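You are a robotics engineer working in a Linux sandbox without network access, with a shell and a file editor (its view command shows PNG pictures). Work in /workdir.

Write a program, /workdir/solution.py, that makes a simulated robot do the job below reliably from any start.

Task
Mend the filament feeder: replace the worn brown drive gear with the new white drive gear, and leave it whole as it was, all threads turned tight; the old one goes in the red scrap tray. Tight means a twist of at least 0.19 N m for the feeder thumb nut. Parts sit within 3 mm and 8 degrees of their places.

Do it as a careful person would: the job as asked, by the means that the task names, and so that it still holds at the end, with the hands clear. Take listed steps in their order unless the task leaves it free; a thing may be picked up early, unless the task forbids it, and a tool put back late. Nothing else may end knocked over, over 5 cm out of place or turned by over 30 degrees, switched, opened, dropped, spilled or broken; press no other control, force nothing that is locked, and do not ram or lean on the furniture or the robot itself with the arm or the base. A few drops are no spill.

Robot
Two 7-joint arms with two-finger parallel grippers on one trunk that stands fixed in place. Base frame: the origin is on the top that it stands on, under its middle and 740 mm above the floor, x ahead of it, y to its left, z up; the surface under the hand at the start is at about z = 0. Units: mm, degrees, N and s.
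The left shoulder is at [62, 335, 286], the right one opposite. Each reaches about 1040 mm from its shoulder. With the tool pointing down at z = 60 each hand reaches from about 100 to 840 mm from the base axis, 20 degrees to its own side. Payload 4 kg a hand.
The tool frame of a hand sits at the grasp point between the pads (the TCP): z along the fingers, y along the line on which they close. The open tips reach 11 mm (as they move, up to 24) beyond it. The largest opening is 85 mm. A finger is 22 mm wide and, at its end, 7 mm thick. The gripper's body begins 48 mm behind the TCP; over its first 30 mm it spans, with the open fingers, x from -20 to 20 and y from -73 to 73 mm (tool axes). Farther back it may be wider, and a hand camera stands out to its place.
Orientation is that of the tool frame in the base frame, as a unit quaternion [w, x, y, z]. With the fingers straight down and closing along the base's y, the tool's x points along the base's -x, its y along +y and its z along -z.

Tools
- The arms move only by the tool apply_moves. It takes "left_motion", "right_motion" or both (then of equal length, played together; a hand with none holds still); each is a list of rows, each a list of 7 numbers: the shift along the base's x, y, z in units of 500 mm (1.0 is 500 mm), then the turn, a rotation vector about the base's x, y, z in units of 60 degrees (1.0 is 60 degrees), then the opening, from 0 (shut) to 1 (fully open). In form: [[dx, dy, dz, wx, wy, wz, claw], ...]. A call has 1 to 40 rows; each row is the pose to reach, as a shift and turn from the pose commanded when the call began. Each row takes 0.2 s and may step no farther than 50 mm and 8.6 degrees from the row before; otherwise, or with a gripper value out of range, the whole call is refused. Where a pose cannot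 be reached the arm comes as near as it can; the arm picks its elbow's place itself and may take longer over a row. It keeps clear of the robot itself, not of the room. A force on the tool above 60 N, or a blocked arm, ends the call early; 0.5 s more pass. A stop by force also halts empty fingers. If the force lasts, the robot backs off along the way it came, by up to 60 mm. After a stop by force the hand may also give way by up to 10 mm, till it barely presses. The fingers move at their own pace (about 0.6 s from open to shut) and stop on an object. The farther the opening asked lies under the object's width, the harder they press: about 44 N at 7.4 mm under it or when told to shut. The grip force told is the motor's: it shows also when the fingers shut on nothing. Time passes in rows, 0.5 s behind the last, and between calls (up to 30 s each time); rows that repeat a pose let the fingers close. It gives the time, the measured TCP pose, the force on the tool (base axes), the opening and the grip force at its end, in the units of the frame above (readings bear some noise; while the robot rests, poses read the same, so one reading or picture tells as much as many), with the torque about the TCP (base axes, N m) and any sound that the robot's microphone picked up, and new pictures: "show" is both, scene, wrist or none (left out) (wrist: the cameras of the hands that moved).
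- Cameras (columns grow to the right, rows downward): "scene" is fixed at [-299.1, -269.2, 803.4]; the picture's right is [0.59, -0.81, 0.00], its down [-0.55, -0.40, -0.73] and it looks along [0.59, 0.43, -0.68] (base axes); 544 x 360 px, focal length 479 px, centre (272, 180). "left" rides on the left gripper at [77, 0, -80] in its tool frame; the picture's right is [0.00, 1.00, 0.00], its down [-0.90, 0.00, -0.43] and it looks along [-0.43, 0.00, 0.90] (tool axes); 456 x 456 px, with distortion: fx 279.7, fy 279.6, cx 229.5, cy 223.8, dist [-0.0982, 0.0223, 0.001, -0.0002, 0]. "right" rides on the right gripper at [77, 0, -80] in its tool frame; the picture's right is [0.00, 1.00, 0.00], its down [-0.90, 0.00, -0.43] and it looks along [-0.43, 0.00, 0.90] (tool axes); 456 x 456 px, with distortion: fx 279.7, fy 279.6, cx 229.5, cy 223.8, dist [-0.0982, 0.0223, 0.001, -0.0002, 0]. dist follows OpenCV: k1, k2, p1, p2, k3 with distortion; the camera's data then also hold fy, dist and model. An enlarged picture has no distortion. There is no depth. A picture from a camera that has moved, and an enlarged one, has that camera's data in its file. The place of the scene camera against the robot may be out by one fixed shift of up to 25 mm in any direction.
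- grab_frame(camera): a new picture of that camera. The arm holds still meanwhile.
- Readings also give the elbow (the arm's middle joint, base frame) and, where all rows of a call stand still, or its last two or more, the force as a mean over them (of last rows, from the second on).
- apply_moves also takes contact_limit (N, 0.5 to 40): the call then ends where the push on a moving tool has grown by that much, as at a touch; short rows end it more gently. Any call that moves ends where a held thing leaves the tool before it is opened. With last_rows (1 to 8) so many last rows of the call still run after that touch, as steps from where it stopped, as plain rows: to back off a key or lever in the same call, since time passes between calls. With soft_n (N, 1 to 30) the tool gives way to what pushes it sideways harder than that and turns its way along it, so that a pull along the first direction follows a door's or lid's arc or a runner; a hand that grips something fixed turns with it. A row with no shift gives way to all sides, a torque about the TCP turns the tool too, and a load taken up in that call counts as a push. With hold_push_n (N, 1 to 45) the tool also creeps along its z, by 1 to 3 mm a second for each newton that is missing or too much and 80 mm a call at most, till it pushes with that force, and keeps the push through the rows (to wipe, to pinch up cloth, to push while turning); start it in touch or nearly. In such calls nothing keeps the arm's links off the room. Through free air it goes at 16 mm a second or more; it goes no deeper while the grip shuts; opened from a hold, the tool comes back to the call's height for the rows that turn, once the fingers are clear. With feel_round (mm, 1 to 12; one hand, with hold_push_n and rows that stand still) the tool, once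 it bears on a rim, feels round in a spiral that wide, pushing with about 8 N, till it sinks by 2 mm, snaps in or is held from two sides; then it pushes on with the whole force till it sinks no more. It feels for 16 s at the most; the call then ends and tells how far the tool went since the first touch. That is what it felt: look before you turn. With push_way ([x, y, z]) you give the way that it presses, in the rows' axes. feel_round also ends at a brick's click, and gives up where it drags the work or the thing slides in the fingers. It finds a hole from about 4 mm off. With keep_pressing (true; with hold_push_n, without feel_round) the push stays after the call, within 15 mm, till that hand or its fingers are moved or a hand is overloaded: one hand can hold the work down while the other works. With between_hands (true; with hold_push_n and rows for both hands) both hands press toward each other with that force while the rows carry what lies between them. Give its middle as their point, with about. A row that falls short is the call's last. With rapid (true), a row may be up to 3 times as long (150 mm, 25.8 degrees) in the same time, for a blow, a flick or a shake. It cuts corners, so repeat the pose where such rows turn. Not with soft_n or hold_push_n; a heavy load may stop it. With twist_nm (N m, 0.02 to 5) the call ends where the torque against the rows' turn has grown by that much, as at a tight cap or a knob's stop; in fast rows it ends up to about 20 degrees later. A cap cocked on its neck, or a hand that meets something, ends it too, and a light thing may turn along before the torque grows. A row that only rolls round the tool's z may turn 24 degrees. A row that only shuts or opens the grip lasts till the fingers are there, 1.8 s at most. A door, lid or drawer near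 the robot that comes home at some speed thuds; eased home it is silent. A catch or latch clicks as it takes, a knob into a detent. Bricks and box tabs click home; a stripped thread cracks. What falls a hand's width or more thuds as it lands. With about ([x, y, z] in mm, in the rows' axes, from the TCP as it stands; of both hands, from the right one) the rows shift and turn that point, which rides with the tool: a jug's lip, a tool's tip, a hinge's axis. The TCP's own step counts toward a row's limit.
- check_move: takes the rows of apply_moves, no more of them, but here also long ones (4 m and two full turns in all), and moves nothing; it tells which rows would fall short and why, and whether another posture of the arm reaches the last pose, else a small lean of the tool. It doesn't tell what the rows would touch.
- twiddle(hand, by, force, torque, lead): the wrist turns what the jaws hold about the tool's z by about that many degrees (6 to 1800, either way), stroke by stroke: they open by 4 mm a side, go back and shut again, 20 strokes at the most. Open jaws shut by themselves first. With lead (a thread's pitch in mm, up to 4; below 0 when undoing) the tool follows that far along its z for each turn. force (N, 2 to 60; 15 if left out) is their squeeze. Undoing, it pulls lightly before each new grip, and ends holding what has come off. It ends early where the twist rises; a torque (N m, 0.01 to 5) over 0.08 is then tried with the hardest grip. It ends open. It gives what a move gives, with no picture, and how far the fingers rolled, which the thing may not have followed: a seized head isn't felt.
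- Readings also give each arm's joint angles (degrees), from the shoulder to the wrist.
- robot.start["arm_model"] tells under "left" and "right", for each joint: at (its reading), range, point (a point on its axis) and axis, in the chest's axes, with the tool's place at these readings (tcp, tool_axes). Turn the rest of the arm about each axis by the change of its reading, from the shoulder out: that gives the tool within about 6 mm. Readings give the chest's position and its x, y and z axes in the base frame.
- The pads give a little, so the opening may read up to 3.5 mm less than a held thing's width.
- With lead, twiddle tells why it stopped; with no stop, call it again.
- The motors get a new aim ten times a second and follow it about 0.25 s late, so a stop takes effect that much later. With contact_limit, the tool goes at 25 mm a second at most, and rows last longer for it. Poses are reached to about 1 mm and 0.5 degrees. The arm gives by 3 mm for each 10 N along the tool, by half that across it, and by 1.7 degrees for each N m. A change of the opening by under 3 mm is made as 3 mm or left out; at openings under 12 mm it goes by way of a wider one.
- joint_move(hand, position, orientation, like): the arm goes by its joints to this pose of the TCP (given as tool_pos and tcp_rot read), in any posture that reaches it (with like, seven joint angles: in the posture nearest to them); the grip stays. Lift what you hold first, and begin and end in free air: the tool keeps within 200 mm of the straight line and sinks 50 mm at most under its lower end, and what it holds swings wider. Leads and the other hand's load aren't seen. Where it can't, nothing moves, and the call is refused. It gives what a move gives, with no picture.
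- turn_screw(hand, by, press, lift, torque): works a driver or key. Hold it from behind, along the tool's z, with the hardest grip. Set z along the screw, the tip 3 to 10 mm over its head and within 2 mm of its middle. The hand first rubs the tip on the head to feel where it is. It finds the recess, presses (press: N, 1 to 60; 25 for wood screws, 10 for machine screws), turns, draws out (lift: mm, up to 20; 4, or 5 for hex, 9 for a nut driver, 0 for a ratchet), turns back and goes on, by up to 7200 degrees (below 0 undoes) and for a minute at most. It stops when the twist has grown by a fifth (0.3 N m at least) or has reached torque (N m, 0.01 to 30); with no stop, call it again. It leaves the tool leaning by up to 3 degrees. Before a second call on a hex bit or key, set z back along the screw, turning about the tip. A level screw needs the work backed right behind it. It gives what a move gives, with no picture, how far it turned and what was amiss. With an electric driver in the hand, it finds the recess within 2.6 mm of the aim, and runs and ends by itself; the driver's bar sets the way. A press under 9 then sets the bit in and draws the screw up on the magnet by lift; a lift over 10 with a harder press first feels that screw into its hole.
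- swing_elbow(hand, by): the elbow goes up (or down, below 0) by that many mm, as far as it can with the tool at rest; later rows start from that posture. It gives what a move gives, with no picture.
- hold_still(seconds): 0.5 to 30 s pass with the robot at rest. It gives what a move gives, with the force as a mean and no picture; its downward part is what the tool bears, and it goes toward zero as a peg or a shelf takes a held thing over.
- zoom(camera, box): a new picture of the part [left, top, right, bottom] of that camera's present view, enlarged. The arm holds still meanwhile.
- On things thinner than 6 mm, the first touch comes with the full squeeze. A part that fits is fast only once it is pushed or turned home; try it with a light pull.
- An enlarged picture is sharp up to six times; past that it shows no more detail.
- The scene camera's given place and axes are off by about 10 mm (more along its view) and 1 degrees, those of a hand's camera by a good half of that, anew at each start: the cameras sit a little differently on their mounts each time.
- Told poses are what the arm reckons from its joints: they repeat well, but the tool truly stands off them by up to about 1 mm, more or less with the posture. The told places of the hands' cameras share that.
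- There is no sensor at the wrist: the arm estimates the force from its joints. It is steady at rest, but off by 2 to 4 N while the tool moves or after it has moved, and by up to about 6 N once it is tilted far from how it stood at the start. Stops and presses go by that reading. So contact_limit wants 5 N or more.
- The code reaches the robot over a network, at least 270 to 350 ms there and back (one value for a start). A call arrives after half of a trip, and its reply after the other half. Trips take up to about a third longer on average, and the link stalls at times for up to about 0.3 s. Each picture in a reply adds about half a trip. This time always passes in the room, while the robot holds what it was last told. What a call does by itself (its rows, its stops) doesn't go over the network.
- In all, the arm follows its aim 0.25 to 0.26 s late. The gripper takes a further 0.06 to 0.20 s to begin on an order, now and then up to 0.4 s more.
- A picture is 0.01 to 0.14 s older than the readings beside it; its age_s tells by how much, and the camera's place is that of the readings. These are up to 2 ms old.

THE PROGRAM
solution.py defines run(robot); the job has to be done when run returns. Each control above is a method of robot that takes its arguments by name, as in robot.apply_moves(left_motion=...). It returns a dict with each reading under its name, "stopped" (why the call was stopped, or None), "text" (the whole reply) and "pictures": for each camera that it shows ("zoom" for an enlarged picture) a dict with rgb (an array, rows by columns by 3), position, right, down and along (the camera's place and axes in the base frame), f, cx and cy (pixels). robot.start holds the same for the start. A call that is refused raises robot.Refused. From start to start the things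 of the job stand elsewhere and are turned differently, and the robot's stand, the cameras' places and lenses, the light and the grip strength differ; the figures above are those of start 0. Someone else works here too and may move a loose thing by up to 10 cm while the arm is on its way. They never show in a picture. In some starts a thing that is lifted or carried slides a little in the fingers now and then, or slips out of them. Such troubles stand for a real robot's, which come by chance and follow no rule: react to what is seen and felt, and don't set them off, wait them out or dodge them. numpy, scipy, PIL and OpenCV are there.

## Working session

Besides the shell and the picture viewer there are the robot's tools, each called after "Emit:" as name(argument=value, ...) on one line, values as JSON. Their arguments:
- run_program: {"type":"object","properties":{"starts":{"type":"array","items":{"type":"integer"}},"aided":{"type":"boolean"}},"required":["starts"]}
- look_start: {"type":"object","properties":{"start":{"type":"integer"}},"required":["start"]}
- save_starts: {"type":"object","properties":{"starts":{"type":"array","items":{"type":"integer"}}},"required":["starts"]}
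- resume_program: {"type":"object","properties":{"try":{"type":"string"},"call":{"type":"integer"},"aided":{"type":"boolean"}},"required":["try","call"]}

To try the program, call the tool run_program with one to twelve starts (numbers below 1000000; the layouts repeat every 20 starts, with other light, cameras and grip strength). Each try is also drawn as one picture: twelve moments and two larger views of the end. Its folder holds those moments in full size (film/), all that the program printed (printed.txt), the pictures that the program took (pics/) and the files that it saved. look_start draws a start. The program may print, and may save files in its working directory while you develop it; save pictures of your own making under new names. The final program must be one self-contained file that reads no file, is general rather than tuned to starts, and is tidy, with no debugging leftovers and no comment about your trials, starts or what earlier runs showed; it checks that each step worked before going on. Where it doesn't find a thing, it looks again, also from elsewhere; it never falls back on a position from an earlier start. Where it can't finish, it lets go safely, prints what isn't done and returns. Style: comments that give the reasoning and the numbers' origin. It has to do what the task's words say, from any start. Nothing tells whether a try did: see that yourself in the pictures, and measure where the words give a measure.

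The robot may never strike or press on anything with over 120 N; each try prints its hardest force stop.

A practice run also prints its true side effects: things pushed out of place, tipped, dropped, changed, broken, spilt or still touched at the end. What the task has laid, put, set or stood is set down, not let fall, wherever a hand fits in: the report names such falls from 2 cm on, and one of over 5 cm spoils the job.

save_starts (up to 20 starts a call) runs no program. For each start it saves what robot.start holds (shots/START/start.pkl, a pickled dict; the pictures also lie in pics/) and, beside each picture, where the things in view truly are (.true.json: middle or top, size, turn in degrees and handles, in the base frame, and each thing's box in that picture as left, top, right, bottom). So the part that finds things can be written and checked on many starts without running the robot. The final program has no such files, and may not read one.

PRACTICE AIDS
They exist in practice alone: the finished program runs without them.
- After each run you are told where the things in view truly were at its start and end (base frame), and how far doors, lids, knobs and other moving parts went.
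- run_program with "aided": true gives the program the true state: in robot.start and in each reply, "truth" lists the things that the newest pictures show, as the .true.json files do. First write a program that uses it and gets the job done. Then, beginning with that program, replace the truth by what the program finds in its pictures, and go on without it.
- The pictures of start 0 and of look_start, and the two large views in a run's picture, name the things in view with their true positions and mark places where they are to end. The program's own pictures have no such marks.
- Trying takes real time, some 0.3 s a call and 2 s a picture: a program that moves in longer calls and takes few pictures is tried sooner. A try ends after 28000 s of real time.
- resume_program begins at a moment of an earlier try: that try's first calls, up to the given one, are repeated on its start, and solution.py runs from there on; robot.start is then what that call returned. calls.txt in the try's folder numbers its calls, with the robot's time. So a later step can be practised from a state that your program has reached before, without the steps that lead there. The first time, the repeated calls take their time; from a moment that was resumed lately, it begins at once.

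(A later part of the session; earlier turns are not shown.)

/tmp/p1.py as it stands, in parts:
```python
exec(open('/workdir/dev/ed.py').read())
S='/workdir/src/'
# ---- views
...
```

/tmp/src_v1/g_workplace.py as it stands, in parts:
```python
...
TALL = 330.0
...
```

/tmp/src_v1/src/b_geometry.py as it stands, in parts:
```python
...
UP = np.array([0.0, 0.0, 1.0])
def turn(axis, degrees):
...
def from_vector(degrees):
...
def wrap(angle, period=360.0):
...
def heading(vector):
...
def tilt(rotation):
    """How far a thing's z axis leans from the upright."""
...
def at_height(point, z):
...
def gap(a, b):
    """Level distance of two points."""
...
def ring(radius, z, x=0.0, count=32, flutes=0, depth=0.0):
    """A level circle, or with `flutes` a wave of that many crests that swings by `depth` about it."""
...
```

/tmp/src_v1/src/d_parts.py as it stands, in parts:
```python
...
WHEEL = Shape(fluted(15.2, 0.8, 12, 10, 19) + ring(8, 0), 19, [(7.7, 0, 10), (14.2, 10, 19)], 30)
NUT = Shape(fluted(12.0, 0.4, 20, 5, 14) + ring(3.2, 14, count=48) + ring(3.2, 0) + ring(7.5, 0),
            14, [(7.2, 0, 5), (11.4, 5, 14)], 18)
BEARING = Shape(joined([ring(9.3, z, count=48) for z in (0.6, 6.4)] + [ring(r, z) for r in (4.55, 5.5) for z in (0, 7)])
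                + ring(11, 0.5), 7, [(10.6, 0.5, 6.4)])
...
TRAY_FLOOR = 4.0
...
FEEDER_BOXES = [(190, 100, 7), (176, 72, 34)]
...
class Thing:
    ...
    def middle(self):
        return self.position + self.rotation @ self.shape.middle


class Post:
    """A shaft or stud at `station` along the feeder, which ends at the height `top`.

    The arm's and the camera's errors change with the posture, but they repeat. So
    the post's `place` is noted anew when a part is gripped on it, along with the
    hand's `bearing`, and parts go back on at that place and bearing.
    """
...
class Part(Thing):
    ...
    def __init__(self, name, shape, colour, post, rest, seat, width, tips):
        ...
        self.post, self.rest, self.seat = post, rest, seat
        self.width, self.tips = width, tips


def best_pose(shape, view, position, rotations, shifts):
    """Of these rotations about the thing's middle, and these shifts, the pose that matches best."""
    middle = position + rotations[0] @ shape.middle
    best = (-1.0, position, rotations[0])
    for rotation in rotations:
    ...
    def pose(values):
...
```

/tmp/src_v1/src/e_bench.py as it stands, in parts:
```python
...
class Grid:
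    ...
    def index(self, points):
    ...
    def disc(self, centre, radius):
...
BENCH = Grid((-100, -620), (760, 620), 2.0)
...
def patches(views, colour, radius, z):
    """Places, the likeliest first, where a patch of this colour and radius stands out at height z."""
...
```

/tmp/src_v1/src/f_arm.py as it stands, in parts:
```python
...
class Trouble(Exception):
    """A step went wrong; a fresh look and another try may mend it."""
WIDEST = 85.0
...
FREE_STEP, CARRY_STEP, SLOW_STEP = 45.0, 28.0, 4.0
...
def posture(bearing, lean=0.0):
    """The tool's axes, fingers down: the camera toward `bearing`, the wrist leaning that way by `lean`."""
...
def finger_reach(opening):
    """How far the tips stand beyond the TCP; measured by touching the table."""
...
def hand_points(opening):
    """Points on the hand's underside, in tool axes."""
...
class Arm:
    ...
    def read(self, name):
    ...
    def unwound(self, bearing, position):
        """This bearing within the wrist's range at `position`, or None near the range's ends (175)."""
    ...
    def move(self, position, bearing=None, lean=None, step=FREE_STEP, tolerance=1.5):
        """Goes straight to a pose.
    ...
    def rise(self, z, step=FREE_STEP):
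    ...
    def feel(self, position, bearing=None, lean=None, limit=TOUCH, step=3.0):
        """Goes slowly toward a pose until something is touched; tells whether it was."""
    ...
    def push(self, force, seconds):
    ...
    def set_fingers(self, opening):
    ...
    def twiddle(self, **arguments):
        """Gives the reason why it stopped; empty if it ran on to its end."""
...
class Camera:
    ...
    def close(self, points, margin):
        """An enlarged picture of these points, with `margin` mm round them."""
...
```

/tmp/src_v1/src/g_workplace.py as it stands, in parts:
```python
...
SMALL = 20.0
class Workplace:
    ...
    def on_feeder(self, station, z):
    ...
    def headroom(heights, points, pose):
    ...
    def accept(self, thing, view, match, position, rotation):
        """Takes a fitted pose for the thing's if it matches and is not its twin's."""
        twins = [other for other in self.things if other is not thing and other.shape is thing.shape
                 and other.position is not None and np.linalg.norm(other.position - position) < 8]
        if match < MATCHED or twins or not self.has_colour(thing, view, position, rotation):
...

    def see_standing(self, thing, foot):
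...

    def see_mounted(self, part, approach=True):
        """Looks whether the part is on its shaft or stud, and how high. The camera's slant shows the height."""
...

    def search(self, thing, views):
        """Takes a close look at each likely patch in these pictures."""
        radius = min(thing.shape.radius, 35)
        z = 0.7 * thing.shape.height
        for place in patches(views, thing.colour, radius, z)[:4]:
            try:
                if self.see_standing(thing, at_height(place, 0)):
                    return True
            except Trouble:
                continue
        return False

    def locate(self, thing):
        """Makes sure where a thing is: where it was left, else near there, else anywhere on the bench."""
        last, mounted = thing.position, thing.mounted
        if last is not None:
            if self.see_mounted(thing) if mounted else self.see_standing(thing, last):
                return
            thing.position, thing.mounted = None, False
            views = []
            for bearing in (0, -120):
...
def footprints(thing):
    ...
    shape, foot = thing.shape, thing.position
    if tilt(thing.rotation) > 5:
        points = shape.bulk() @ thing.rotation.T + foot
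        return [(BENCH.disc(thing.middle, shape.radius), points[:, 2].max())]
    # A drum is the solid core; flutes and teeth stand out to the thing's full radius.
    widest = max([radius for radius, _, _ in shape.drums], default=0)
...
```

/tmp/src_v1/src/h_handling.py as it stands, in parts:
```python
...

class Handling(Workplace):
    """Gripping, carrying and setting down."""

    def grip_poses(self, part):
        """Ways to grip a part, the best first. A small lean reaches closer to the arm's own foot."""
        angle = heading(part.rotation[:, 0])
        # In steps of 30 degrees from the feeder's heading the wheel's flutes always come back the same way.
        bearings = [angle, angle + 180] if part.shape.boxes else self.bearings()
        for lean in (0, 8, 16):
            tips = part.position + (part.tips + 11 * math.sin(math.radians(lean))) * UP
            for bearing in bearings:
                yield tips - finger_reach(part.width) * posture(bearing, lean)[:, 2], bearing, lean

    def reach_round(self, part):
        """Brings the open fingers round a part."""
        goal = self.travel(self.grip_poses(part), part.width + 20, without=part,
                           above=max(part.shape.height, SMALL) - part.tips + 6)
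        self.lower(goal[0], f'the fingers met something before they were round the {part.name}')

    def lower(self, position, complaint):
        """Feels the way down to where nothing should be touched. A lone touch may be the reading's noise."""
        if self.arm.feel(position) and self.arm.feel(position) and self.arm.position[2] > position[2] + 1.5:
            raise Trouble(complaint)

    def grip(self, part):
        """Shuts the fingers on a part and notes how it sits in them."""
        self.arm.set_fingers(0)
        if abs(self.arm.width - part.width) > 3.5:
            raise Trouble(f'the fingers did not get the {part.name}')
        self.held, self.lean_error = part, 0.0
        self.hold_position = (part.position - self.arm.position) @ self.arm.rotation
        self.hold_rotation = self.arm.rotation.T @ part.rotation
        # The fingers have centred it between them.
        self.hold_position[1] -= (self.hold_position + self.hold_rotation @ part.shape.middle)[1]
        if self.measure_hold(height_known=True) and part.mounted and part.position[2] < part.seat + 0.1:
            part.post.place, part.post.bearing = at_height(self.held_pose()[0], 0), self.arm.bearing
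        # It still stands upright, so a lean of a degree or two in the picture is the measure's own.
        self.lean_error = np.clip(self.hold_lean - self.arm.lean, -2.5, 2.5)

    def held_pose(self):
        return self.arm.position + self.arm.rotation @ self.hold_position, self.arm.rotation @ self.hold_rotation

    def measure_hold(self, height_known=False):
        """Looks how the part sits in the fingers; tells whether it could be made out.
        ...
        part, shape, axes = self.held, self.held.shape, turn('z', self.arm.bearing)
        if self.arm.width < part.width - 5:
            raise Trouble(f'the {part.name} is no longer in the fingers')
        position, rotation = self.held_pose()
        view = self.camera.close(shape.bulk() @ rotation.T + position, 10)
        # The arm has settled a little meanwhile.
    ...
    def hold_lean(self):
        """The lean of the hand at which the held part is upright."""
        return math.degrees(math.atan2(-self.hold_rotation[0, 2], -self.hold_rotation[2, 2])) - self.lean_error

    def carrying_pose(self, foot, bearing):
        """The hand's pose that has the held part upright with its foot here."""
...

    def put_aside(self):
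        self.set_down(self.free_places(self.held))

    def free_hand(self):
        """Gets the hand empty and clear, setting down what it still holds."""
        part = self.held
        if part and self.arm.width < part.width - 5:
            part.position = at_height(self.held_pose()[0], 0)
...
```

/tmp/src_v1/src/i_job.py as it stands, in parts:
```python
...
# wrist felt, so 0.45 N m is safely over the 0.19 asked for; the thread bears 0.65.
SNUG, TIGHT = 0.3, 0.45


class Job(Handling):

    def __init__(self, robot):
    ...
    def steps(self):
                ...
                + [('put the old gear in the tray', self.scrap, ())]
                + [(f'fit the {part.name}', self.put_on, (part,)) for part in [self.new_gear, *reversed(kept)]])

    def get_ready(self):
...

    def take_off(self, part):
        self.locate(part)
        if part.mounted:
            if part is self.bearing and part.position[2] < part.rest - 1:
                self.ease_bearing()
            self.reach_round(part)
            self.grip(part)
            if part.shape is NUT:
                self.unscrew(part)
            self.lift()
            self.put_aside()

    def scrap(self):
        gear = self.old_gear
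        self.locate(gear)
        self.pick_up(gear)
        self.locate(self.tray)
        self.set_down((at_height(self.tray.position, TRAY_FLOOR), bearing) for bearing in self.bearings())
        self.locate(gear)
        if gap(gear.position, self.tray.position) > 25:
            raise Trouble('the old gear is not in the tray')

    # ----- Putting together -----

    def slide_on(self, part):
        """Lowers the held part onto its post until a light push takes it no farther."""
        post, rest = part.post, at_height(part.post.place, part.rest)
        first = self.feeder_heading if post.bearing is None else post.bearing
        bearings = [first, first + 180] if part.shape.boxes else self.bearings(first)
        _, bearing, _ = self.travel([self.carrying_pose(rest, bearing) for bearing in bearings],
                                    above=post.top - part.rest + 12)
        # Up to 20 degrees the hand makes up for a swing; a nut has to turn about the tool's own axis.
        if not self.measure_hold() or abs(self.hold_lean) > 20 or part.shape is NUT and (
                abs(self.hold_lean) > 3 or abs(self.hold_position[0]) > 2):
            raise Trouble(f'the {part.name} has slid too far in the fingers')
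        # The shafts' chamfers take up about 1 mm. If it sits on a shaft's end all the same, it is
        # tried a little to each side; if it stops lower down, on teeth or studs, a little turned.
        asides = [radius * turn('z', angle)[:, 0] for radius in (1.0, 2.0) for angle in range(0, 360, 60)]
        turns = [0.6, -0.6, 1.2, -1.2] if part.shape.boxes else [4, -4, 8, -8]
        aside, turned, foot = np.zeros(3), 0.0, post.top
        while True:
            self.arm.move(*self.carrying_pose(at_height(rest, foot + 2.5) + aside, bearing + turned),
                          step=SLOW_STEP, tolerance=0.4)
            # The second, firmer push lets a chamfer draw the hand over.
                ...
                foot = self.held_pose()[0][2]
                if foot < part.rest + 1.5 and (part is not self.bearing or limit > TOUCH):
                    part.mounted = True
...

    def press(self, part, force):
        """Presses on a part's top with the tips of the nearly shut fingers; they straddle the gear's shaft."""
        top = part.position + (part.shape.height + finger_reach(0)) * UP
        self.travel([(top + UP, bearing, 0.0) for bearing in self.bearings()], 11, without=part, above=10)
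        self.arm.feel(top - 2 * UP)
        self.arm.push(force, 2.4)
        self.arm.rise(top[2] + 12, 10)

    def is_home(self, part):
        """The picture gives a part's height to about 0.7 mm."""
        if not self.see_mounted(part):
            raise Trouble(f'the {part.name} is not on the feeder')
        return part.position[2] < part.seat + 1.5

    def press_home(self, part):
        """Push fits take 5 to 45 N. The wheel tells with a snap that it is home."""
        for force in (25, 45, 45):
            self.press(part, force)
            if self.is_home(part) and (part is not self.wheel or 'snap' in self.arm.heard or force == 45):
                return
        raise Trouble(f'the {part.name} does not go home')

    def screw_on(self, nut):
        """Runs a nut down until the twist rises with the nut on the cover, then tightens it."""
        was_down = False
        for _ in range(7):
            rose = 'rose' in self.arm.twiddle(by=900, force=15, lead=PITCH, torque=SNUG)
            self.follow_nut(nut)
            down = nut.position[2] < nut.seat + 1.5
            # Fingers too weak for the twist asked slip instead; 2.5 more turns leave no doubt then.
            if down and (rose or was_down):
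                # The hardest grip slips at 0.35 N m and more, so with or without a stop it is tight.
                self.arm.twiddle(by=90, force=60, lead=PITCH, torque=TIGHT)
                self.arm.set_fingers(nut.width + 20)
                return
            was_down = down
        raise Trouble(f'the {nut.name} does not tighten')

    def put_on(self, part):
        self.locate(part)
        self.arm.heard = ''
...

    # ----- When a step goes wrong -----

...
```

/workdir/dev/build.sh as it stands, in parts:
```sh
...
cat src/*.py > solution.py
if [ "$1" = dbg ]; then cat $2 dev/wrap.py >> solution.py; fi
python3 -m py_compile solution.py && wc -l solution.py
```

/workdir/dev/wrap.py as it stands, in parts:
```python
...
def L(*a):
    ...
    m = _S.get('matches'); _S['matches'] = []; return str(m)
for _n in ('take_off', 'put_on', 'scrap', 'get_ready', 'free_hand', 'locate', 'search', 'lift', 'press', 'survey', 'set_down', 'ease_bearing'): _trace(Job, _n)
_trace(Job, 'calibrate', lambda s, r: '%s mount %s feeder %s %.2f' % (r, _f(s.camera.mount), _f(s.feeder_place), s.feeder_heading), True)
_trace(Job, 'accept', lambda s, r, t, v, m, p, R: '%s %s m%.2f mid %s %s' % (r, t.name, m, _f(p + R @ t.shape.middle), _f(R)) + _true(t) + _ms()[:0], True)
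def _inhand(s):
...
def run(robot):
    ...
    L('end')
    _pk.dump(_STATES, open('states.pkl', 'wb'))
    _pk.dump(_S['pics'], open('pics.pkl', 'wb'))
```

```bash
cd /workdir; sed -i "s#S='/workdir/src/'#S='src/'#" /tmp/p1.py; python3 /tmp/p1.py; cat > /tmp/p2.py <<'E'
exec(open('/workdir/dev/ed.py').read())
D,G,H,I='src/d_parts.py','src/g_workplace.py','src/h_handling.py','src/i_job.py'
sub(D, "ring(3.2, 0) + ring(7.5, 0),", "ring(4.2, 0) + ring(7.2, 0)\n            + ring(7.5, 5),")
sub(D, """        return self.position + self.rotation @ self.shape.middle
""", """        return self.position + self.rotation @ self.shape.middle

    @property
    def tipped(self):
        return tilt(self.rotation) > 5

    def bulk(self):
        return self.shape.bulk() @ self.rotation.T + self.position
""")
sub(D, """        self.width, self.tips = width, tips
""", """        self.width, self.tips = width, tips

    @property
    def span(self):
        \"\"\"The width that the fingers take: a turned part that has tipped over is gripped by its widest rim.\"\"\"
        return 2 * self.shape.radius if self.tipped and self.shape.drums else self.width
""")
# ---- workplace
sub(G, """    if tilt(thing.rotation) > 5:
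        points = shape.bulk() @ thing.rotation.T + foot
        return [(BENCH.disc(thing.middle, shape.radius), points[:, 2].max())]
""", """    if thing.tipped:
        return [(BENCH.disc(thing.middle, shape.radius), thing.bulk()[:, 2].max())]
""")
sub(G, "np.linalg.norm(other.position - position) < 8]", "np.linalg.norm(other.middle - middle) < 8]")
sub(G, """        twins = [other""", """        middle = position + rotation @ thing.shape.middle
        twins = [other""")
sub(G, """    def see_mounted(self, part, approach=True):""", """    def see_lying(self, thing, foot):
        \"\"\"Looks from three sides whether the thing lies near this place, any way up and at any height.\"\"\"
        shape, point, views = thing.shape, foot + thing.shape.middle, []
        distance = 150 + 1.5 * shape.radius
        for turned in (0, -120, 120):
            try:
                self.look_down_on(point, distance, aside=0.4 * distance,
                                  bearings=self.bearings(self.feeder_heading + turned)[:3])
            except Trouble:
                continue
            views.append(self.camera.close(point, shape.radius + 25))
        if len(views) < 2:
            return False
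        match, position, rotation = any_pose(shape, views, point)
        if shape is BEARING and tilt(rotation) > 90:
            # Its two faces are alike.
            position, rotation = position + shape.height * rotation[:, 2], rotation @ turn('x', 180)
        if tilt(rotation) <= 5:
            rotation = turn('z', heading(rotation[:, 0]))
            # Three views give the height to about 1 mm; the table's is known better.
            position = at_height(position, 0) if position[2] < 2.5 else position
        if not self.accept(thing, views[0], match, position, rotation):
            return False
        thing.mounted = isinstance(thing, Part) and not thing.tipped and gap(position, thing.post.place) < 2.5
        return True

    def see_mounted(self, part, approach=True):""")
between(G, "    def search(self, thing, views):", "    def locate(self, thing):", '''    def search(self, thing, views):
        """Takes a close look at each likely patch in these pictures."""
        # A thing may lie on the table or on top of the feeder. The base plate is a mere ledge, and as dark as a nut.
        ground = self.heights(0, thing)
        ledge = ground == FEEDER_BOXES[0][2]
        ground[(ground <= 1) | (ground == TALL)] = 0
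        raised = 0.7 * thing.shape.height
        places = patches(views, thing.colour, min(thing.shape.radius, 35), ground + raised, ~ledge)[:4]
        # From straight above, a part on its head can pass for one on its foot.
        for look in (self.see_lying,) if thing.dropped else (self.see_standing, self.see_lying):
            for place in places:
                try:
                    if look(thing, place - raised * UP):
                        return True
                except Trouble:
                    continue
        return False

''')
sub(G, """            if self.see_mounted(thing) if mounted else self.see_standing(thing, last):
                return
""", """            if self.see_mounted(thing) if mounted else not thing.dropped and self.see_standing(thing, last):
                return
""")
# ---- handling
between(H, "    def grip_poses(self, part):", "    def lower(self", '''    def grip_poses(self, part):
        """Ways to grip a standing part, the best first. A small lean reaches closer to the arm's own foot."""
        angle = heading(part.rotation[:, 0])
        # In steps of 30 degrees from the feeder's heading the wheel's flutes always come back the same way.
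        bearings = [angle, angle + 180] if part.shape.boxes else self.bearings()
        for lean in (0, 8, 16):
            tips = part.position + (part.tips + 11 * math.sin(math.radians(lean))) * UP
            for bearing in bearings:
                yield tips - finger_reach(part.width) * posture(bearing, lean)[:, 2], bearing, lean

    def righting_poses(self, part):
        """Ways to grip a tipped part across its widest rim; those first from which the hand can turn it farthest."""
        radius, bottom, top = max(part.shape.drums)
        axis, tipped, floor = part.rotation[:, 2], tilt(part.rotation), part.bulk()[:, 2].min()
        centre = part.position + axis * (bottom + top) / 2
        # The bearing is toward the part's top, and the hand then leans back; or the other way round.
        ways = ([(heading(axis), LEAN_BACK), (heading(axis) + 180, LEAN_FORWARD)] if tipped < 170
                else [(bearing, LEAN_BACK) for bearing in self.bearings()])
        choices = [(min(tipped, (lean - end) * -np.sign(end)), bearing, lean)
                   for bearing, end in ways for lean in range(LEAN_BACK, LEAN_FORWARD + 1, 4)]
        for turned, bearing, lean in sorted(choices, key=lambda choice: (-choice[0], abs(choice[2]))):
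            along = posture(bearing, lean)[:, 2]
            # The tips reach just past the rim's middle, and farther where they come across its flutes.
            tips = centre + along * (1 + radius / 6 * np.linalg.norm(np.cross(along, axis)))
            if turned > 0 and tips[2] - 11 * abs(math.sin(math.radians(lean))) > floor:
                yield tips - finger_reach(part.span) * along, bearing, lean

    def reach_round(self, part):
        """Brings the open fingers round a part, from a side where nothing will hide it from the camera."""
        heights = self.heights(4, part)

        def hidden(pose):
            sight = np.linspace(part.middle, pose[0] + posture(*pose[1:]) @ self.camera.offset, 40)[8:]
            return (sight[:, 2] < heights[BENCH.index(sight)]).any()

        poses = (self.righting_poses(part) if part.tipped and part.shape.drums
                 else sorted(self.grip_poses(part), key=hidden))
        goal = self.travel(poses, min(part.span + 20, WIDEST), without=part,
                           above=max(np.ptp(part.bulk()[:, 2]), SMALL) + 6 - part.tips * (not part.tipped))
        self.lower(goal[0], f'the fingers met something before they were round the {part.name}')

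''')
sub(H, '''class Handling(Workplace):''', '''# Near the table the hand leans back till its body comes down to it, and forward till the camera does.
LEAN_BACK, LEAN_FORWARD = -64, 32


class Handling(Workplace):''')
sub(H, "abs(self.arm.width - part.width) > 3.5", "abs(self.arm.width - part.span) > 3.5")
sub(H, """        # The fingers have centred it between them.
""", """        # The fingers have squared it up and centred it between them.
        axis = self.hold_rotation[:, 2]
        self.hold_rotation = from_vector(np.degrees(np.cross(axis, axis * [1, 0, 1]))) @ self.hold_rotation
""")
sub(H, """        return math.degrees(math.atan2(-self.hold_rotation[0, 2], -self.hold_rotation[2, 2])) - self.lean_error
""", """        lean = math.degrees(math.atan2(-self.hold_rotation[0, 2], -self.hold_rotation[2, 2])) - self.lean_error
        # A part on its head could be turned either way; the hand has more room backward.
        return lean - 360 if lean > 160 else lean
""")
between(H, "    def carrying_pose(", "    def put_aside(", '''    def carrying_pose(self, foot, bearing, tipped=0.0):
        """The hand's pose that has the held part standing here, upright or `tipped` on an edge."""
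        # A lean within the measure's own error is left out.
        lean = (self.hold_lean if abs(self.hold_lean) > 1.5 else 0.0) + tipped
        lowest = (self.held.shape.bulk() @ turn('y', tipped).T)[:, 2].min()
        return foot - lowest * UP - posture(bearing, lean) @ self.hold_position, bearing, lean

    def let_go(self):
        part, opening = self.held, min(self.held.span + 18, WIDEST)
        position, rotation = self.held_pose()
        part.position, part.rotation, self.held = position, turn('z', heading(rotation[:, 0])), None
        # Every part rocks back onto its foot from 20 degrees; from farther over it may settle any way.
        part.dropped = tilt(rotation) > 20
        self.arm.set_fingers(opening)

    def lift(self):
        """Draws the held part slowly off its post or the table."""
        part = self.held
        clear = part.post.top + 6 if part.mounted else part.position[2] + 10
        self.arm.rise(self.arm.position[2] + clear - self.held_pose()[0][2], SLOW_STEP)
        part.mounted = False
        if not self.measure_hold() and not part.tipped:
            raise Trouble(f'the {part.name} does not sit in the fingers as it should')

    def pick_up(self, part):
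        self.reach_round(part)
        self.grip(part)
        self.lift()

    def set_down(self, places):
        """Sets the held part down on the first of these places (foot, bearing, tipped) that the hand gets to."""
        part, origin = self.held, np.zeros(3)
        position, bearing, lean = self.travel(
            (self.carrying_pose(foot + 6 * UP, bearing, tipped) for foot, bearing, tipped in places), above=14)
        tipped = lean - self.carrying_pose(origin, bearing)[2]
        foot = position - self.carrying_pose(6 * UP, bearing, tipped)[0]
        self.measure_hold()
        touch_down, bearing, lean = self.carrying_pose(foot, bearing, tipped)
        self.arm.move(touch_down + 10 * UP, bearing, lean, step=10)
        self.lower(touch_down + 4 * UP, f'the place for the {part.name} is taken')
        if not self.arm.feel(touch_down - 7 * UP, step=2):
            raise Trouble(f'the {part.name} found nothing to stand on')
        self.let_go()
        part.position[2] = foot[2]

    def free_places(self, part):
        """Places on the table with room for the part and the open fingers, the nearest first.

        A part that is held askew is brought as near to upright as the hand can lean.
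        """
        room = ndimage.distance_transform_edt(self.heights(0, part) == 0) * BENCH.step
        loose, cells = self.heights(14, part), BENCH.cells[::5, ::5].reshape(-1, 3)
        reach = np.linalg.norm(cells[:, :2] - self.arm.foot[:2], axis=1)
        # The upright hand gets down to the table from 240 mm off the arm's foot outward; the
        # camera's look needs 77 mm more. The table's back edge lies just behind the robot.
        cells = cells[(room[BENCH.index(cells)] > 46) & (reach > 300) & (reach < 660) & (cells[:, 0] > 90)]
        cells = cells[np.argsort(np.linalg.norm(cells[:, :2] - self.arm.position[:2], axis=1))]
        points, bulk = hand_points(min(part.span + 20, WIDEST)), part.shape.bulk()
        farthest = np.clip(self.hold_lean, LEAN_BACK, LEAN_FORWARD)
        for lean in np.linspace(farthest, 0, 1 + int(abs(farthest) / 4)):
            tipped, given = lean - self.hold_lean, []
            # The part has to reach the table before the hand does.
            if abs(lean) > 4 and self.headroom(0 * loose, hand_points(part.span), self.carrying_pose(0 * UP, 0, tipped)) < 0:
                continue
            for turns in ((0,), (-30, 30, -60, 60, -90, -120)):
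                poses = [self.carrying_pose(2 * UP, self.feeder_heading + turned, tipped) for turned in turns]
                for foot in cells:
                    for offset, bearing, leaning in poses:
                        # An oblong part lies along the hand's bearing.
                        if (all(gap(foot, other) > 40 for other in given)
                                and room[BENCH.index(bulk @ turn('z', bearing).T + foot)].min() > 20
                                and self.arm.unwound(bearing, foot) is not None
                                and self.headroom(loose, points, (foot + offset, bearing, leaning)) > 0):
                            given.append(foot)
                            yield foot, bearing, tipped

''')
sub(H, '''    def free_hand(self):''', '''    def stand_up(self, part):
        """Finds a part, and stands it on its foot if it has tipped over. From its head that takes two grips."""
        for _ in range(6):
            self.locate(part)
            if not part.tipped:
                return
            self.pick_up(part)
            self.put_aside()
        raise Trouble(f'the {part.name} does not stand up')

    def free_hand(self):''')
# ---- job
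sub(I, """for part in [self.new_gear, *reversed(kept)]])""", """for part in [self.new_gear, *reversed(kept)]]
                + [('see that the old gear is still in the tray', self.scrap, ())])""")
between(I, "    def take_off(self, part):", "    # ----- Putting together", '''    def take_off(self, part):
        self.stand_up(part)
        # One that has slipped out of the fingers may lie on the feeder.
        if part.position[2] > 0:
            if part is self.bearing and part.mounted and part.position[2] < part.rest - 1:
                self.ease_bearing()
            self.reach_round(part)
            self.grip(part)
            if part.shape is NUT and part.mounted:
                self.unscrew(part)
            self.lift()
            self.put_aside()

    def is_scrapped(self):
        gear, tray = self.old_gear, self.tray
        self.locate(gear)
        if gear.mounted:
            return False
        self.locate(tray)
        # Between the tray's walls the gear's middle has 26 by 16 mm of play each way; the pictures add 4.
        along, across, _ = abs((gear.middle - tray.position) @ tray.rotation)
        return along < 30 and across < 20 and gear.bulk()[:, 2].min() < TRAY_FLOOR + 5

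    def scrap(self):
        gear = self.old_gear
        if self.is_scrapped():
            return
        if gear.tipped:
            self.stand_up(gear)
        self.pick_up(gear)
        self.locate(self.tray)
        # Close to the arm's foot the hand only gets down with the wrist leaning outward.
        floor = at_height(self.tray.position, TRAY_FLOOR)
        inward = heading(self.arm.foot - floor)
        self.set_down((floor, bearing, -tipped * math.cos(math.radians(bearing - inward)))
                      for tipped in (0, 9, 18) for bearing in self.bearings())
        if not self.is_scrapped():
            raise Trouble('the old gear is not in the tray')

''')
sub(I, """        aside, turned, foot = np.zeros(3), 0.0, post.top
""", """        aside, turned, foot = np.zeros(3), 0.0, post.top
        # The height is felt to about 1.5 mm; a part with a long way down is allowed twice that.
        down = part.rest + (3 if post.top - part.rest > 6 else 1.5)
""")
sub(I, "if foot < part.rest + 1.5 and", "if foot < down and")
between(I, "    def press(self, part, force):", "    # ----- When a step goes wrong", '''    def press(self, part, force):
        """Presses on a part with the fingertips, which straddle the shaft, and feels how high it then is."""
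        reach = part.shape.height + finger_reach(0)
        over = at_height(part.position, max(part.position[2] + reach, part.post.top + finger_reach(0)) + 1)
        self.travel([(over, bearing, 0.0) for bearing in self.bearings()], 13, without=part, above=10)
        self.arm.feel(at_height(over, part.seat + reach - 3))
        self.arm.push(force, 2.4)
        part.position[2] = self.arm.position[2] - reach
        self.arm.rise(over[2] + 10, 10)

    def press_home(self, part):
        """Push fits take 5 to 45 N. The wheel goes its last millimetre with a snap."""
        for force in (30, 45, 45):
            self.press(part, force)
            high = part.position[2] - part.seat
            # Touch tells the height to about 0.7 mm.
            if high < 1.5 and (force == 45 or ('snap' in self.arm.heard if part is self.wheel else high < 0.5)):
                return
        raise Trouble(f'the {part.name} does not go home')

    def screw_on(self, nut):
        """Runs a nut down until the twist rises with the nut on the cover, then tightens it."""
        rounds_down = jams = 0
        for _ in range(10):
            rose = 'rose' in self.arm.twiddle(by=900, force=15, lead=PITCH, torque=SNUG)
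            self.follow_nut(nut)
            # It has 6 mm to go, and the picture gives its height to about 1.5 mm.
            if nut.position[2] < nut.seat + 2.5:
                rounds_down += 1
                # Fingers too weak for the twist asked slip instead. The hardest grip slips at 0.35 N m
                # and more, so five turns after the nut was seen down it is tight even without a stop.
                surely = rounds_down > 2
                if rose or surely:
                    tight = 'rose' in self.arm.twiddle(by=90, force=60, lead=PITCH, torque=TIGHT)
                    self.follow_nut(nut)
                    if tight or surely:
                        return
            elif rose:
                jams += 1
                if jams % 2 == 0:
                    # Stiff for the second time and still high up: it has started askew and is backed off.
                    self.arm.twiddle(by=-720, force=15, lead=-PITCH)
                    self.follow_nut(nut)
        raise Trouble(f'the {nut.name} does not tighten')

    def see_on_feeder(self, part):
        if not self.see_mounted(part):
            raise Trouble(f'the {part.name} is not on the feeder')

    def put_on(self, part):
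        self.stand_up(part)
        self.arm.heard = ''
        pressed = part in (self.bearing, self.wheel)
        if not part.mounted or part.position[2] > part.rest + HIGH:
            self.pick_up(part)
            self.slide_on(part)
            if part.shape is NUT:
                part.position, self.held = self.held_pose()[0], None
            else:
                self.let_go()
        elif part.shape is NUT:
            self.reach_round(part)
        if part.shape is NUT:
            self.screw_on(part)
        elif pressed:
            self.see_on_feeder(part)
            self.press_home(part)
        self.see_on_feeder(part)
        if part.position[2] > part.seat + HIGH:
            raise Trouble(f'the {part.name} is not down on its seat')

''')
sub(I, "SNUG, TIGHT = 0.3, 0.45\n", """SNUG, TIGHT = 0.3, 0.45
# A look from above gives a mounted part's height to about 2.5 mm. One that has hung
# up on teeth, a stud or a shaft's end is 6 mm high and more.
HIGH = 4.5
""")
E
python3 /tmp/p2.py && dev/build.sh dbg
```

```text
1756 solution.py
```

```bash
cd /workdir; cat > /tmp/p3.py <<'E'
exec(open('/workdir/dev/ed.py').read())
D,G,H,I='src/d_parts.py','src/g_workplace.py','src/h_handling.py','src/i_job.py'
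sub(H, """        if self.arm.width < part.width - 5:
            raise Trouble(f'the {part.name} is no longer in the fingers')
        position, rotation = self.held_pose()
        view""", """        self.check_held()
        position, rotation = self.held_pose()
        view""")
sub(H, """    def measure_hold(self""", """    def has_slipped_out(self):
        return self.arm.width < self.held.width - 5

    def check_held(self):
        if self.has_slipped_out():
            raise Trouble(f'the {self.held.name} is no longer in the fingers')

    def measure_hold(self""")
sub(H, "if part and self.arm.width < part.width - 5:", "if part and self.has_slipped_out():")
sub(H, """    def let_go(self):
""", """    def let_go(self):
        self.check_held()
""")
sub(G, """            thing.position, thing.mounted = None, False
""", """            thing.position, thing.mounted, thing.dropped = None, False, thing.dropped or mounted
""")
sub('dev/wrap.py', "'set_down', 'ease_bearing')", "'set_down', 'ease_bearing', 'see_lying')")
sub('dev/wrap.py', "_trace(Job, 'accept'", """_any = any_pose
def any_pose(shape, views, near):
    import time; t = time.time(); r = _any(shape, views, near); L('any_pose %.1fs near %s' % (time.time() - t, _f(near)))
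    _S.setdefault('any', []).append((_S['n'], [k for k, v in globals().items() if v is shape][0], [(v.picture, v.mount.copy()) for v in views], near, _S['truth'])); return r
_trace(Job, 'accept'""")
sub('dev/wrap.py', "    _pk.dump(_STATES", "    _pk.dump(_S.get('any', []), open('any.pkl', 'wb'))\n    _pk.dump(_STATES")
E
python3 /tmp/p3.py
cat > dev/chaos.py <<'E'

# ---- dev only: artificial drops ----
_rng = np.random.default_rng(0)
def _drop(self, part, tumble):
    self.stand_up(part); self.pick_up(part); arm = self.arm
    if tumble:
        foot, bearing, _ = next(self.free_places(part))
        self.travel([(foot + 90 * UP, bearing, 0.0)])
        try: arm.move(arm.position, lean=_rng.choice([-65, -50, -35, 30]))
        except Trouble: pass
        arm.set_fingers(part.width + 15)
    else:
        side = turn('z', self.feeder_heading) @ [0, _rng.choice([-1, 1]) * _rng.uniform(15, 75), 0]
        goal = self.carrying_pose(self.on_feeder(_rng.uniform(-95, 95), 108) + side, arm.bearing)
        self.travel([goal]); arm.set_fingers(part.width + 15)
    arm.set_fingers(0); L('DROPPED', part.name, 'tumble' if tumble else 'edge', _f(arm.position))
    self.free_hand()
def _safe_drop(self, part, tumble):
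    try: _drop(self, part, tumble)
    except Trouble as t: L('drop failed', t); self.free_hand()
def _steps(self):
    global _rng
    _rng = np.random.default_rng(int(self.arm.reading['pictures']['right']['rgb'].sum()))
    S = [('ready', self.get_ready, ())]
    drop = lambda p, t: [('drop', lambda: _safe_drop(self, p, t), ()), ('recover ' + p.name, self.take_off, (p,))]
    S += drop(self.new_gear, 1)
    for p in (self.wheel, *self.nuts, self.cover, self.bearing):
        S += [('off', self.take_off, (p,))]
        if p is self.wheel or p is self.nuts[0]: S += drop(p, 1)
    for p in (self.nuts[1], self.wheel, self.bearing, self.new_gear): S += drop(p, 0)
    return S
Job.steps = _steps
E
dev/build.sh dbg dev/chaos.py
```

```text
1800 solution.py
```

Emit:
run_program(starts=[120,121,123,126,127,129], aided=true)

```text
start 120: the program ran to its end; ended at 3767 s after 2112 calls; force stops 0; side effects: none; picture: runs/024_start120/film.png
truly, at the start (base frame, mm): new white drive gear middle [273.0, 76.0, 16.0], turned 160.0 degrees; orange gear cover middle [185.0, 200.0, 80.0], turned -90.0 degrees; feeder thumb nut middle [185.0, 272.0, 86.0], turned -90.0 degrees; feeder thumb nut middle [185.0, 128.0, 86.0], turned -90.0 degrees; yellow feed wheel middle [185.0, 220.0, 94.0], turned -90.0 degrees; worn brown drive gear middle [185.0, 180.0, 50.0], turned -90.0 degrees; red scrap tray inside top [300.0, -200.0, 4.0], turned -90.0 degrees; leaflet middle [496.0, 242.0, 133.0], turned -100.0 degrees; gear peg middle [180.0, 0.0, 9.0], turned -90.0 degrees; red scrap tray middle [300.0, -200.0, 14.0], turned -90.0 degrees
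truly, at the end (base frame, mm): 
Stopped: the thumb nut by the gear was not found. Not done: recover thumb nut by the gear; drop; recover feed wheel; drop; recover thrust bearing; drop; recover white drive gear.

start 121: the program ran to its end; ended at 253 s after 184 calls; force stops 0; side effects: none; picture: runs/024_start121/film.png
truly, at the start (base frame, mm): new white drive gear middle [304.0, 44.0, 16.0], turned -86.0 degrees; orange gear cover middle [185.0, 200.0, 80.0], turned -90.0 degrees; feeder thumb nut middle [185.0, 272.0, 86.0], turned -90.0 degrees; feeder thumb nut middle [185.0, 128.0, 86.0], turned -90.0 degrees; yellow feed wheel middle [185.0, 220.0, 94.0], turned -90.0 degrees; worn brown drive gear middle [185.0, 180.0, 50.0], turned -90.0 degrees; red scrap tray inside top [300.0, -200.0, 4.0], turned -90.0 degrees; leaflet middle [504.0, 150.0, 133.0], turned -97.0 degrees; gear peg middle [180.0, 0.0, 9.0], turned -90.0 degrees; red scrap tray middle [300.0, -200.0, 14.0], turned -90.0 degrees
truly, at the end (base frame, mm): new white drive gear middle [292.0, -20.0, 16.0], turned -77.0 degrees; orange gear cover middle [185.0, 200.0, 80.0], turned -90.0 degrees; feeder thumb nut middle [185.0, 272.0, 86.0], turned -90.0 degrees; feeder thumb nut middle [185.0, 128.0, 86.0], turned -90.0 degrees; yellow feed wheel middle [332.0, 193.0, 10.0], turned -101.0 degrees; worn brown drive gear middle [185.0, 180.0, 50.0], turned -90.0 degrees; red scrap tray inside top [300.0, -200.0, 4.0], turned -90.0 degrees; leaflet middle [504.0, 150.0, 133.0], turned -97.0 degrees; gear peg middle [180.0, 0.0, 9.0], turned -90.0 degrees
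Stopped: the right hand stays 20 mm and 1 degrees short of its aim. Not done: drop; recover feed wheel; off; drop; recover thumb nut by the wheel; off; off; off; drop; recover thumb nut by the gear; drop; recover feed wheel; drop; recover thrust bearing; drop; recover white drive gear.
While withdrawing: the right hand stays 20 mm and 1 degrees short of its aim.
While withdrawing: the right hand stays 23 mm and 1 degrees short of its aim.
While withdrawing: the right hand stays 21 mm and 1 degrees short of its aim.

start 123: the program ran to its end; ended at 186 s after 160 calls; force stops 0; side effects: none; picture: runs/024_start123/film.png
truly, at the start (base frame, mm): new white drive gear middle [359.0, 104.0, 16.0], turned 159.0 degrees; orange gear cover middle [235.0, 150.0, 80.0], turned -90.0 degrees; feeder thumb nut middle [235.0, 222.0, 86.0], turned -90.0 degrees; feeder thumb nut middle [235.0, 78.0, 86.0], turned -90.0 degrees; yellow feed wheel middle [235.0, 170.0, 94.0], turned -90.0 degrees; worn brown drive gear middle [235.0, 130.0, 50.0], turned -90.0 degrees; red scrap tray inside top [350.0, -250.0, 4.0], turned -90.0 degrees; leaflet middle [619.0, 287.0, 133.0], turned -101.0 degrees; gear peg middle [230.0, -50.0, 9.0], turned -90.0 degrees; red scrap tray middle [350.0, -250.0, 14.0], turned -90.0 degrees
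truly, at the end (base frame, mm): new white drive gear middle [400.0, 230.0, 16.0], turned 160.0 degrees; orange gear cover middle [235.0, 150.0, 80.0], turned -90.0 degrees; feeder thumb nut middle [235.0, 222.0, 86.0], turned -90.0 degrees; feeder thumb nut middle [235.0, 78.0, 86.0], turned -90.0 degrees; yellow feed wheel middle [235.0, 170.0, 94.0], turned -90.0 degrees; worn brown drive gear middle [235.0, 130.0, 50.0], turned -90.0 degrees; red scrap tray inside top [350.0, -250.0, 4.0], turned -90.0 degrees; leaflet middle [619.0, 287.0, 133.0], turned -101.0 degrees
Stopped: the right hand stays 30 mm and 0 degrees short of its aim. Not done: recover white drive gear; off; drop; recover feed wheel; off; drop; recover thumb nut by the wheel; off; off; off; drop; recover thumb nut by the gear; drop; recover feed wheel; drop; recover thrust bearing; drop; recover white drive gear.
While withdrawing: the right hand stays 30 mm and 0 degrees short of its aim.
While withdrawing: the right hand stays 30 mm and 0 degrees short of its aim.
While withdrawing: the right hand stays 30 mm and 0 degrees short of its aim.

start 126: the program ran to its end; ended at 1821 s after 1270 calls; force stops 0; side effects: none; picture: runs/024_start126/film.png
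truly, at the start (base frame, mm): new white drive gear middle [151.0, 2.0, 16.0], turned -85.0 degrees; orange gear cover middle [235.0, 150.0, 80.0], turned -90.0 degrees; feeder thumb nut middle [235.0, 222.0, 86.0], turned -90.0 degrees; feeder thumb nut middle [235.0, 78.0, 86.0], turned -90.0 degrees; yellow feed wheel middle [235.0, 170.0, 94.0], turned -90.0 degrees; worn brown drive gear middle [235.0, 130.0, 50.0], turned -90.0 degrees; red scrap tray inside top [350.0, -250.0, 4.0], turned -90.0 degrees; leaflet middle [544.0, 133.0, 133.0], turned -74.0 degrees; gear peg middle [230.0, -50.0, 9.0], turned -90.0 degrees; red scrap tray middle [350.0, -250.0, 14.0], turned -90.0 degrees
truly, at the end (base frame, mm): new white drive gear middle [112.0, 99.0, 18.0], turned -76.0 degrees; orange gear cover middle [235.0, 150.0, 80.0], turned -90.0 degrees; feeder thumb nut middle [235.0, 222.0, 86.0], turned -90.0 degrees; feeder thumb nut middle [235.0, 78.0, 86.0], turned -90.0 degrees; yellow feed wheel middle [235.0, 170.0, 94.0], turned -90.0 degrees; worn brown drive gear middle [235.0, 130.0, 50.0], turned -90.0 degrees; red scrap tray inside top [350.0, -250.0, 4.0], turned -90.0 degrees; gear peg middle [230.0, -50.0, 9.0], turned -90.0 degrees; red scrap tray middle [350.0, -250.0, 14.0], turned -90.0 degrees; leaflet middle [544.0, 133.0, 133.0], turned -74.0 degrees
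Stopped: the white drive gear was not found. Not done: recover white drive gear; off; drop; recover feed wheel; off; drop; recover thumb nut by the wheel; off; off; off; drop; recover thumb nut by the gear; drop; recover feed wheel; drop; recover thrust bearing; drop; recover white drive gear.

start 127: the program ran to its end; ended at 1331 s after 796 calls; force stops 0; side effects: none; picture: runs/024_start127/film.png
truly, at the start (base frame, mm): new white drive gear middle [347.0, -195.0, 16.0], turned 22.0 degrees; orange gear cover middle [235.0, 50.0, 80.0], turned -90.0 degrees; feeder thumb nut middle [235.0, 122.0, 86.0], turned -90.0 degrees; feeder thumb nut middle [235.0, -22.0, 86.0], turned -90.0 degrees; yellow feed wheel middle [235.0, 70.0, 94.0], turned -90.0 degrees; worn brown drive gear middle [235.0, 30.0, 50.0], turned -90.0 degrees; red scrap tray inside top [350.0, -350.0, 4.0], turned -90.0 degrees; leaflet middle [554.0, 103.0, 133.0], turned -109.0 degrees; gear peg middle [230.0, -150.0, 9.0], turned -90.0 degrees; red scrap tray middle [350.0, -350.0, 14.0], turned -90.0 degrees
truly, at the end (base frame, mm): new white drive gear middle [397.0, -172.0, 16.0], turned 157.0 degrees; orange gear cover middle [235.0, 50.0, 80.0], turned -90.0 degrees; feeder thumb nut middle [232.0, 288.0, 7.0], turned -89.0 degrees; feeder thumb nut middle [235.0, -22.0, 86.0], turned -90.0 degrees; yellow feed wheel middle [113.0, 4.0, 10.0], turned 79.0 degrees; worn brown drive gear middle [235.0, 30.0, 50.0], turned -90.0 degrees; leaflet middle [554.0, 103.0, 133.0], turned -109.0 degrees
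Stopped: the right hand stays 30 mm and 0 degrees short of its aim. Not done: recover thumb nut by the wheel; off; off; off; drop; recover thumb nut by the gear; drop; recover feed wheel; drop; recover thrust bearing; drop; recover white drive gear.
While withdrawing: the right hand stays 30 mm and 0 degrees short of its aim.
While withdrawing: the right hand stays 30 mm and 0 degrees short of its aim.
While withdrawing: the right hand stays 30 mm and 0 degrees short of its aim.

start 129: the program ran to its end; ended at 411 s after 345 calls; force stops 0; side effects: none; picture: runs/024_start129/film.png
truly, at the start (base frame, mm): new white drive gear middle [369.0, 38.0, 16.0], turned -13.0 degrees; orange gear cover middle [235.0, 200.0, 80.0], turned -90.0 degrees; feeder thumb nut middle [235.0, 272.0, 86.0], turned -90.0 degrees; feeder thumb nut middle [235.0, 128.0, 86.0], turned -90.0 degrees; yellow feed wheel middle [235.0, 220.0, 94.0], turned -90.0 degrees; worn brown drive gear middle [235.0, 180.0, 50.0], turned -90.0 degrees; red scrap tray inside top [350.0, -200.0, 4.0], turned -90.0 degrees; leaflet middle [528.0, 311.0, 133.0], turned -90.0 degrees; gear peg middle [230.0, 0.0, 9.0], turned -90.0 degrees; red scrap tray middle [350.0, -200.0, 14.0], turned -90.0 degrees
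truly, at the end (base frame, mm): new white drive gear middle [339.0, -2.0, 16.0], turned -15.0 degrees; orange gear cover middle [235.0, 200.0, 80.0], turned -90.0 degrees; feeder thumb nut middle [235.0, 272.0, 86.0], turned -90.0 degrees; feeder thumb nut middle [235.0, 128.0, 86.0], turned -90.0 degrees; yellow feed wheel middle [122.0, 243.0, 10.0], turned 73.0 degrees; worn brown drive gear middle [235.0, 180.0, 50.0], turned -90.0 degrees; red scrap tray inside top [350.0, -200.0, 4.0], turned -90.0 degrees; gear peg middle [230.0, 0.0, 9.0], turned -90.0 degrees; leaflet middle [528.0, 311.0, 133.0], turned -90.0 degrees
Stopped: the right hand stays 30 mm and 0 degrees short of its aim. Not done: drop; recover feed wheel; off; drop; recover thumb nut by the wheel; off; off; off; drop; recover thumb nut by the gear; drop; recover feed wheel; drop; recover thrust bearing; drop; recover white drive gear.
While withdrawing: the right hand stays 30 mm and 0 degrees short of its aim.
While withdrawing: the right hand stays 30 mm and 0 degrees short of its aim.
While withdrawing: the right hand stays 30 mm and 0 degrees short of its aim.
```

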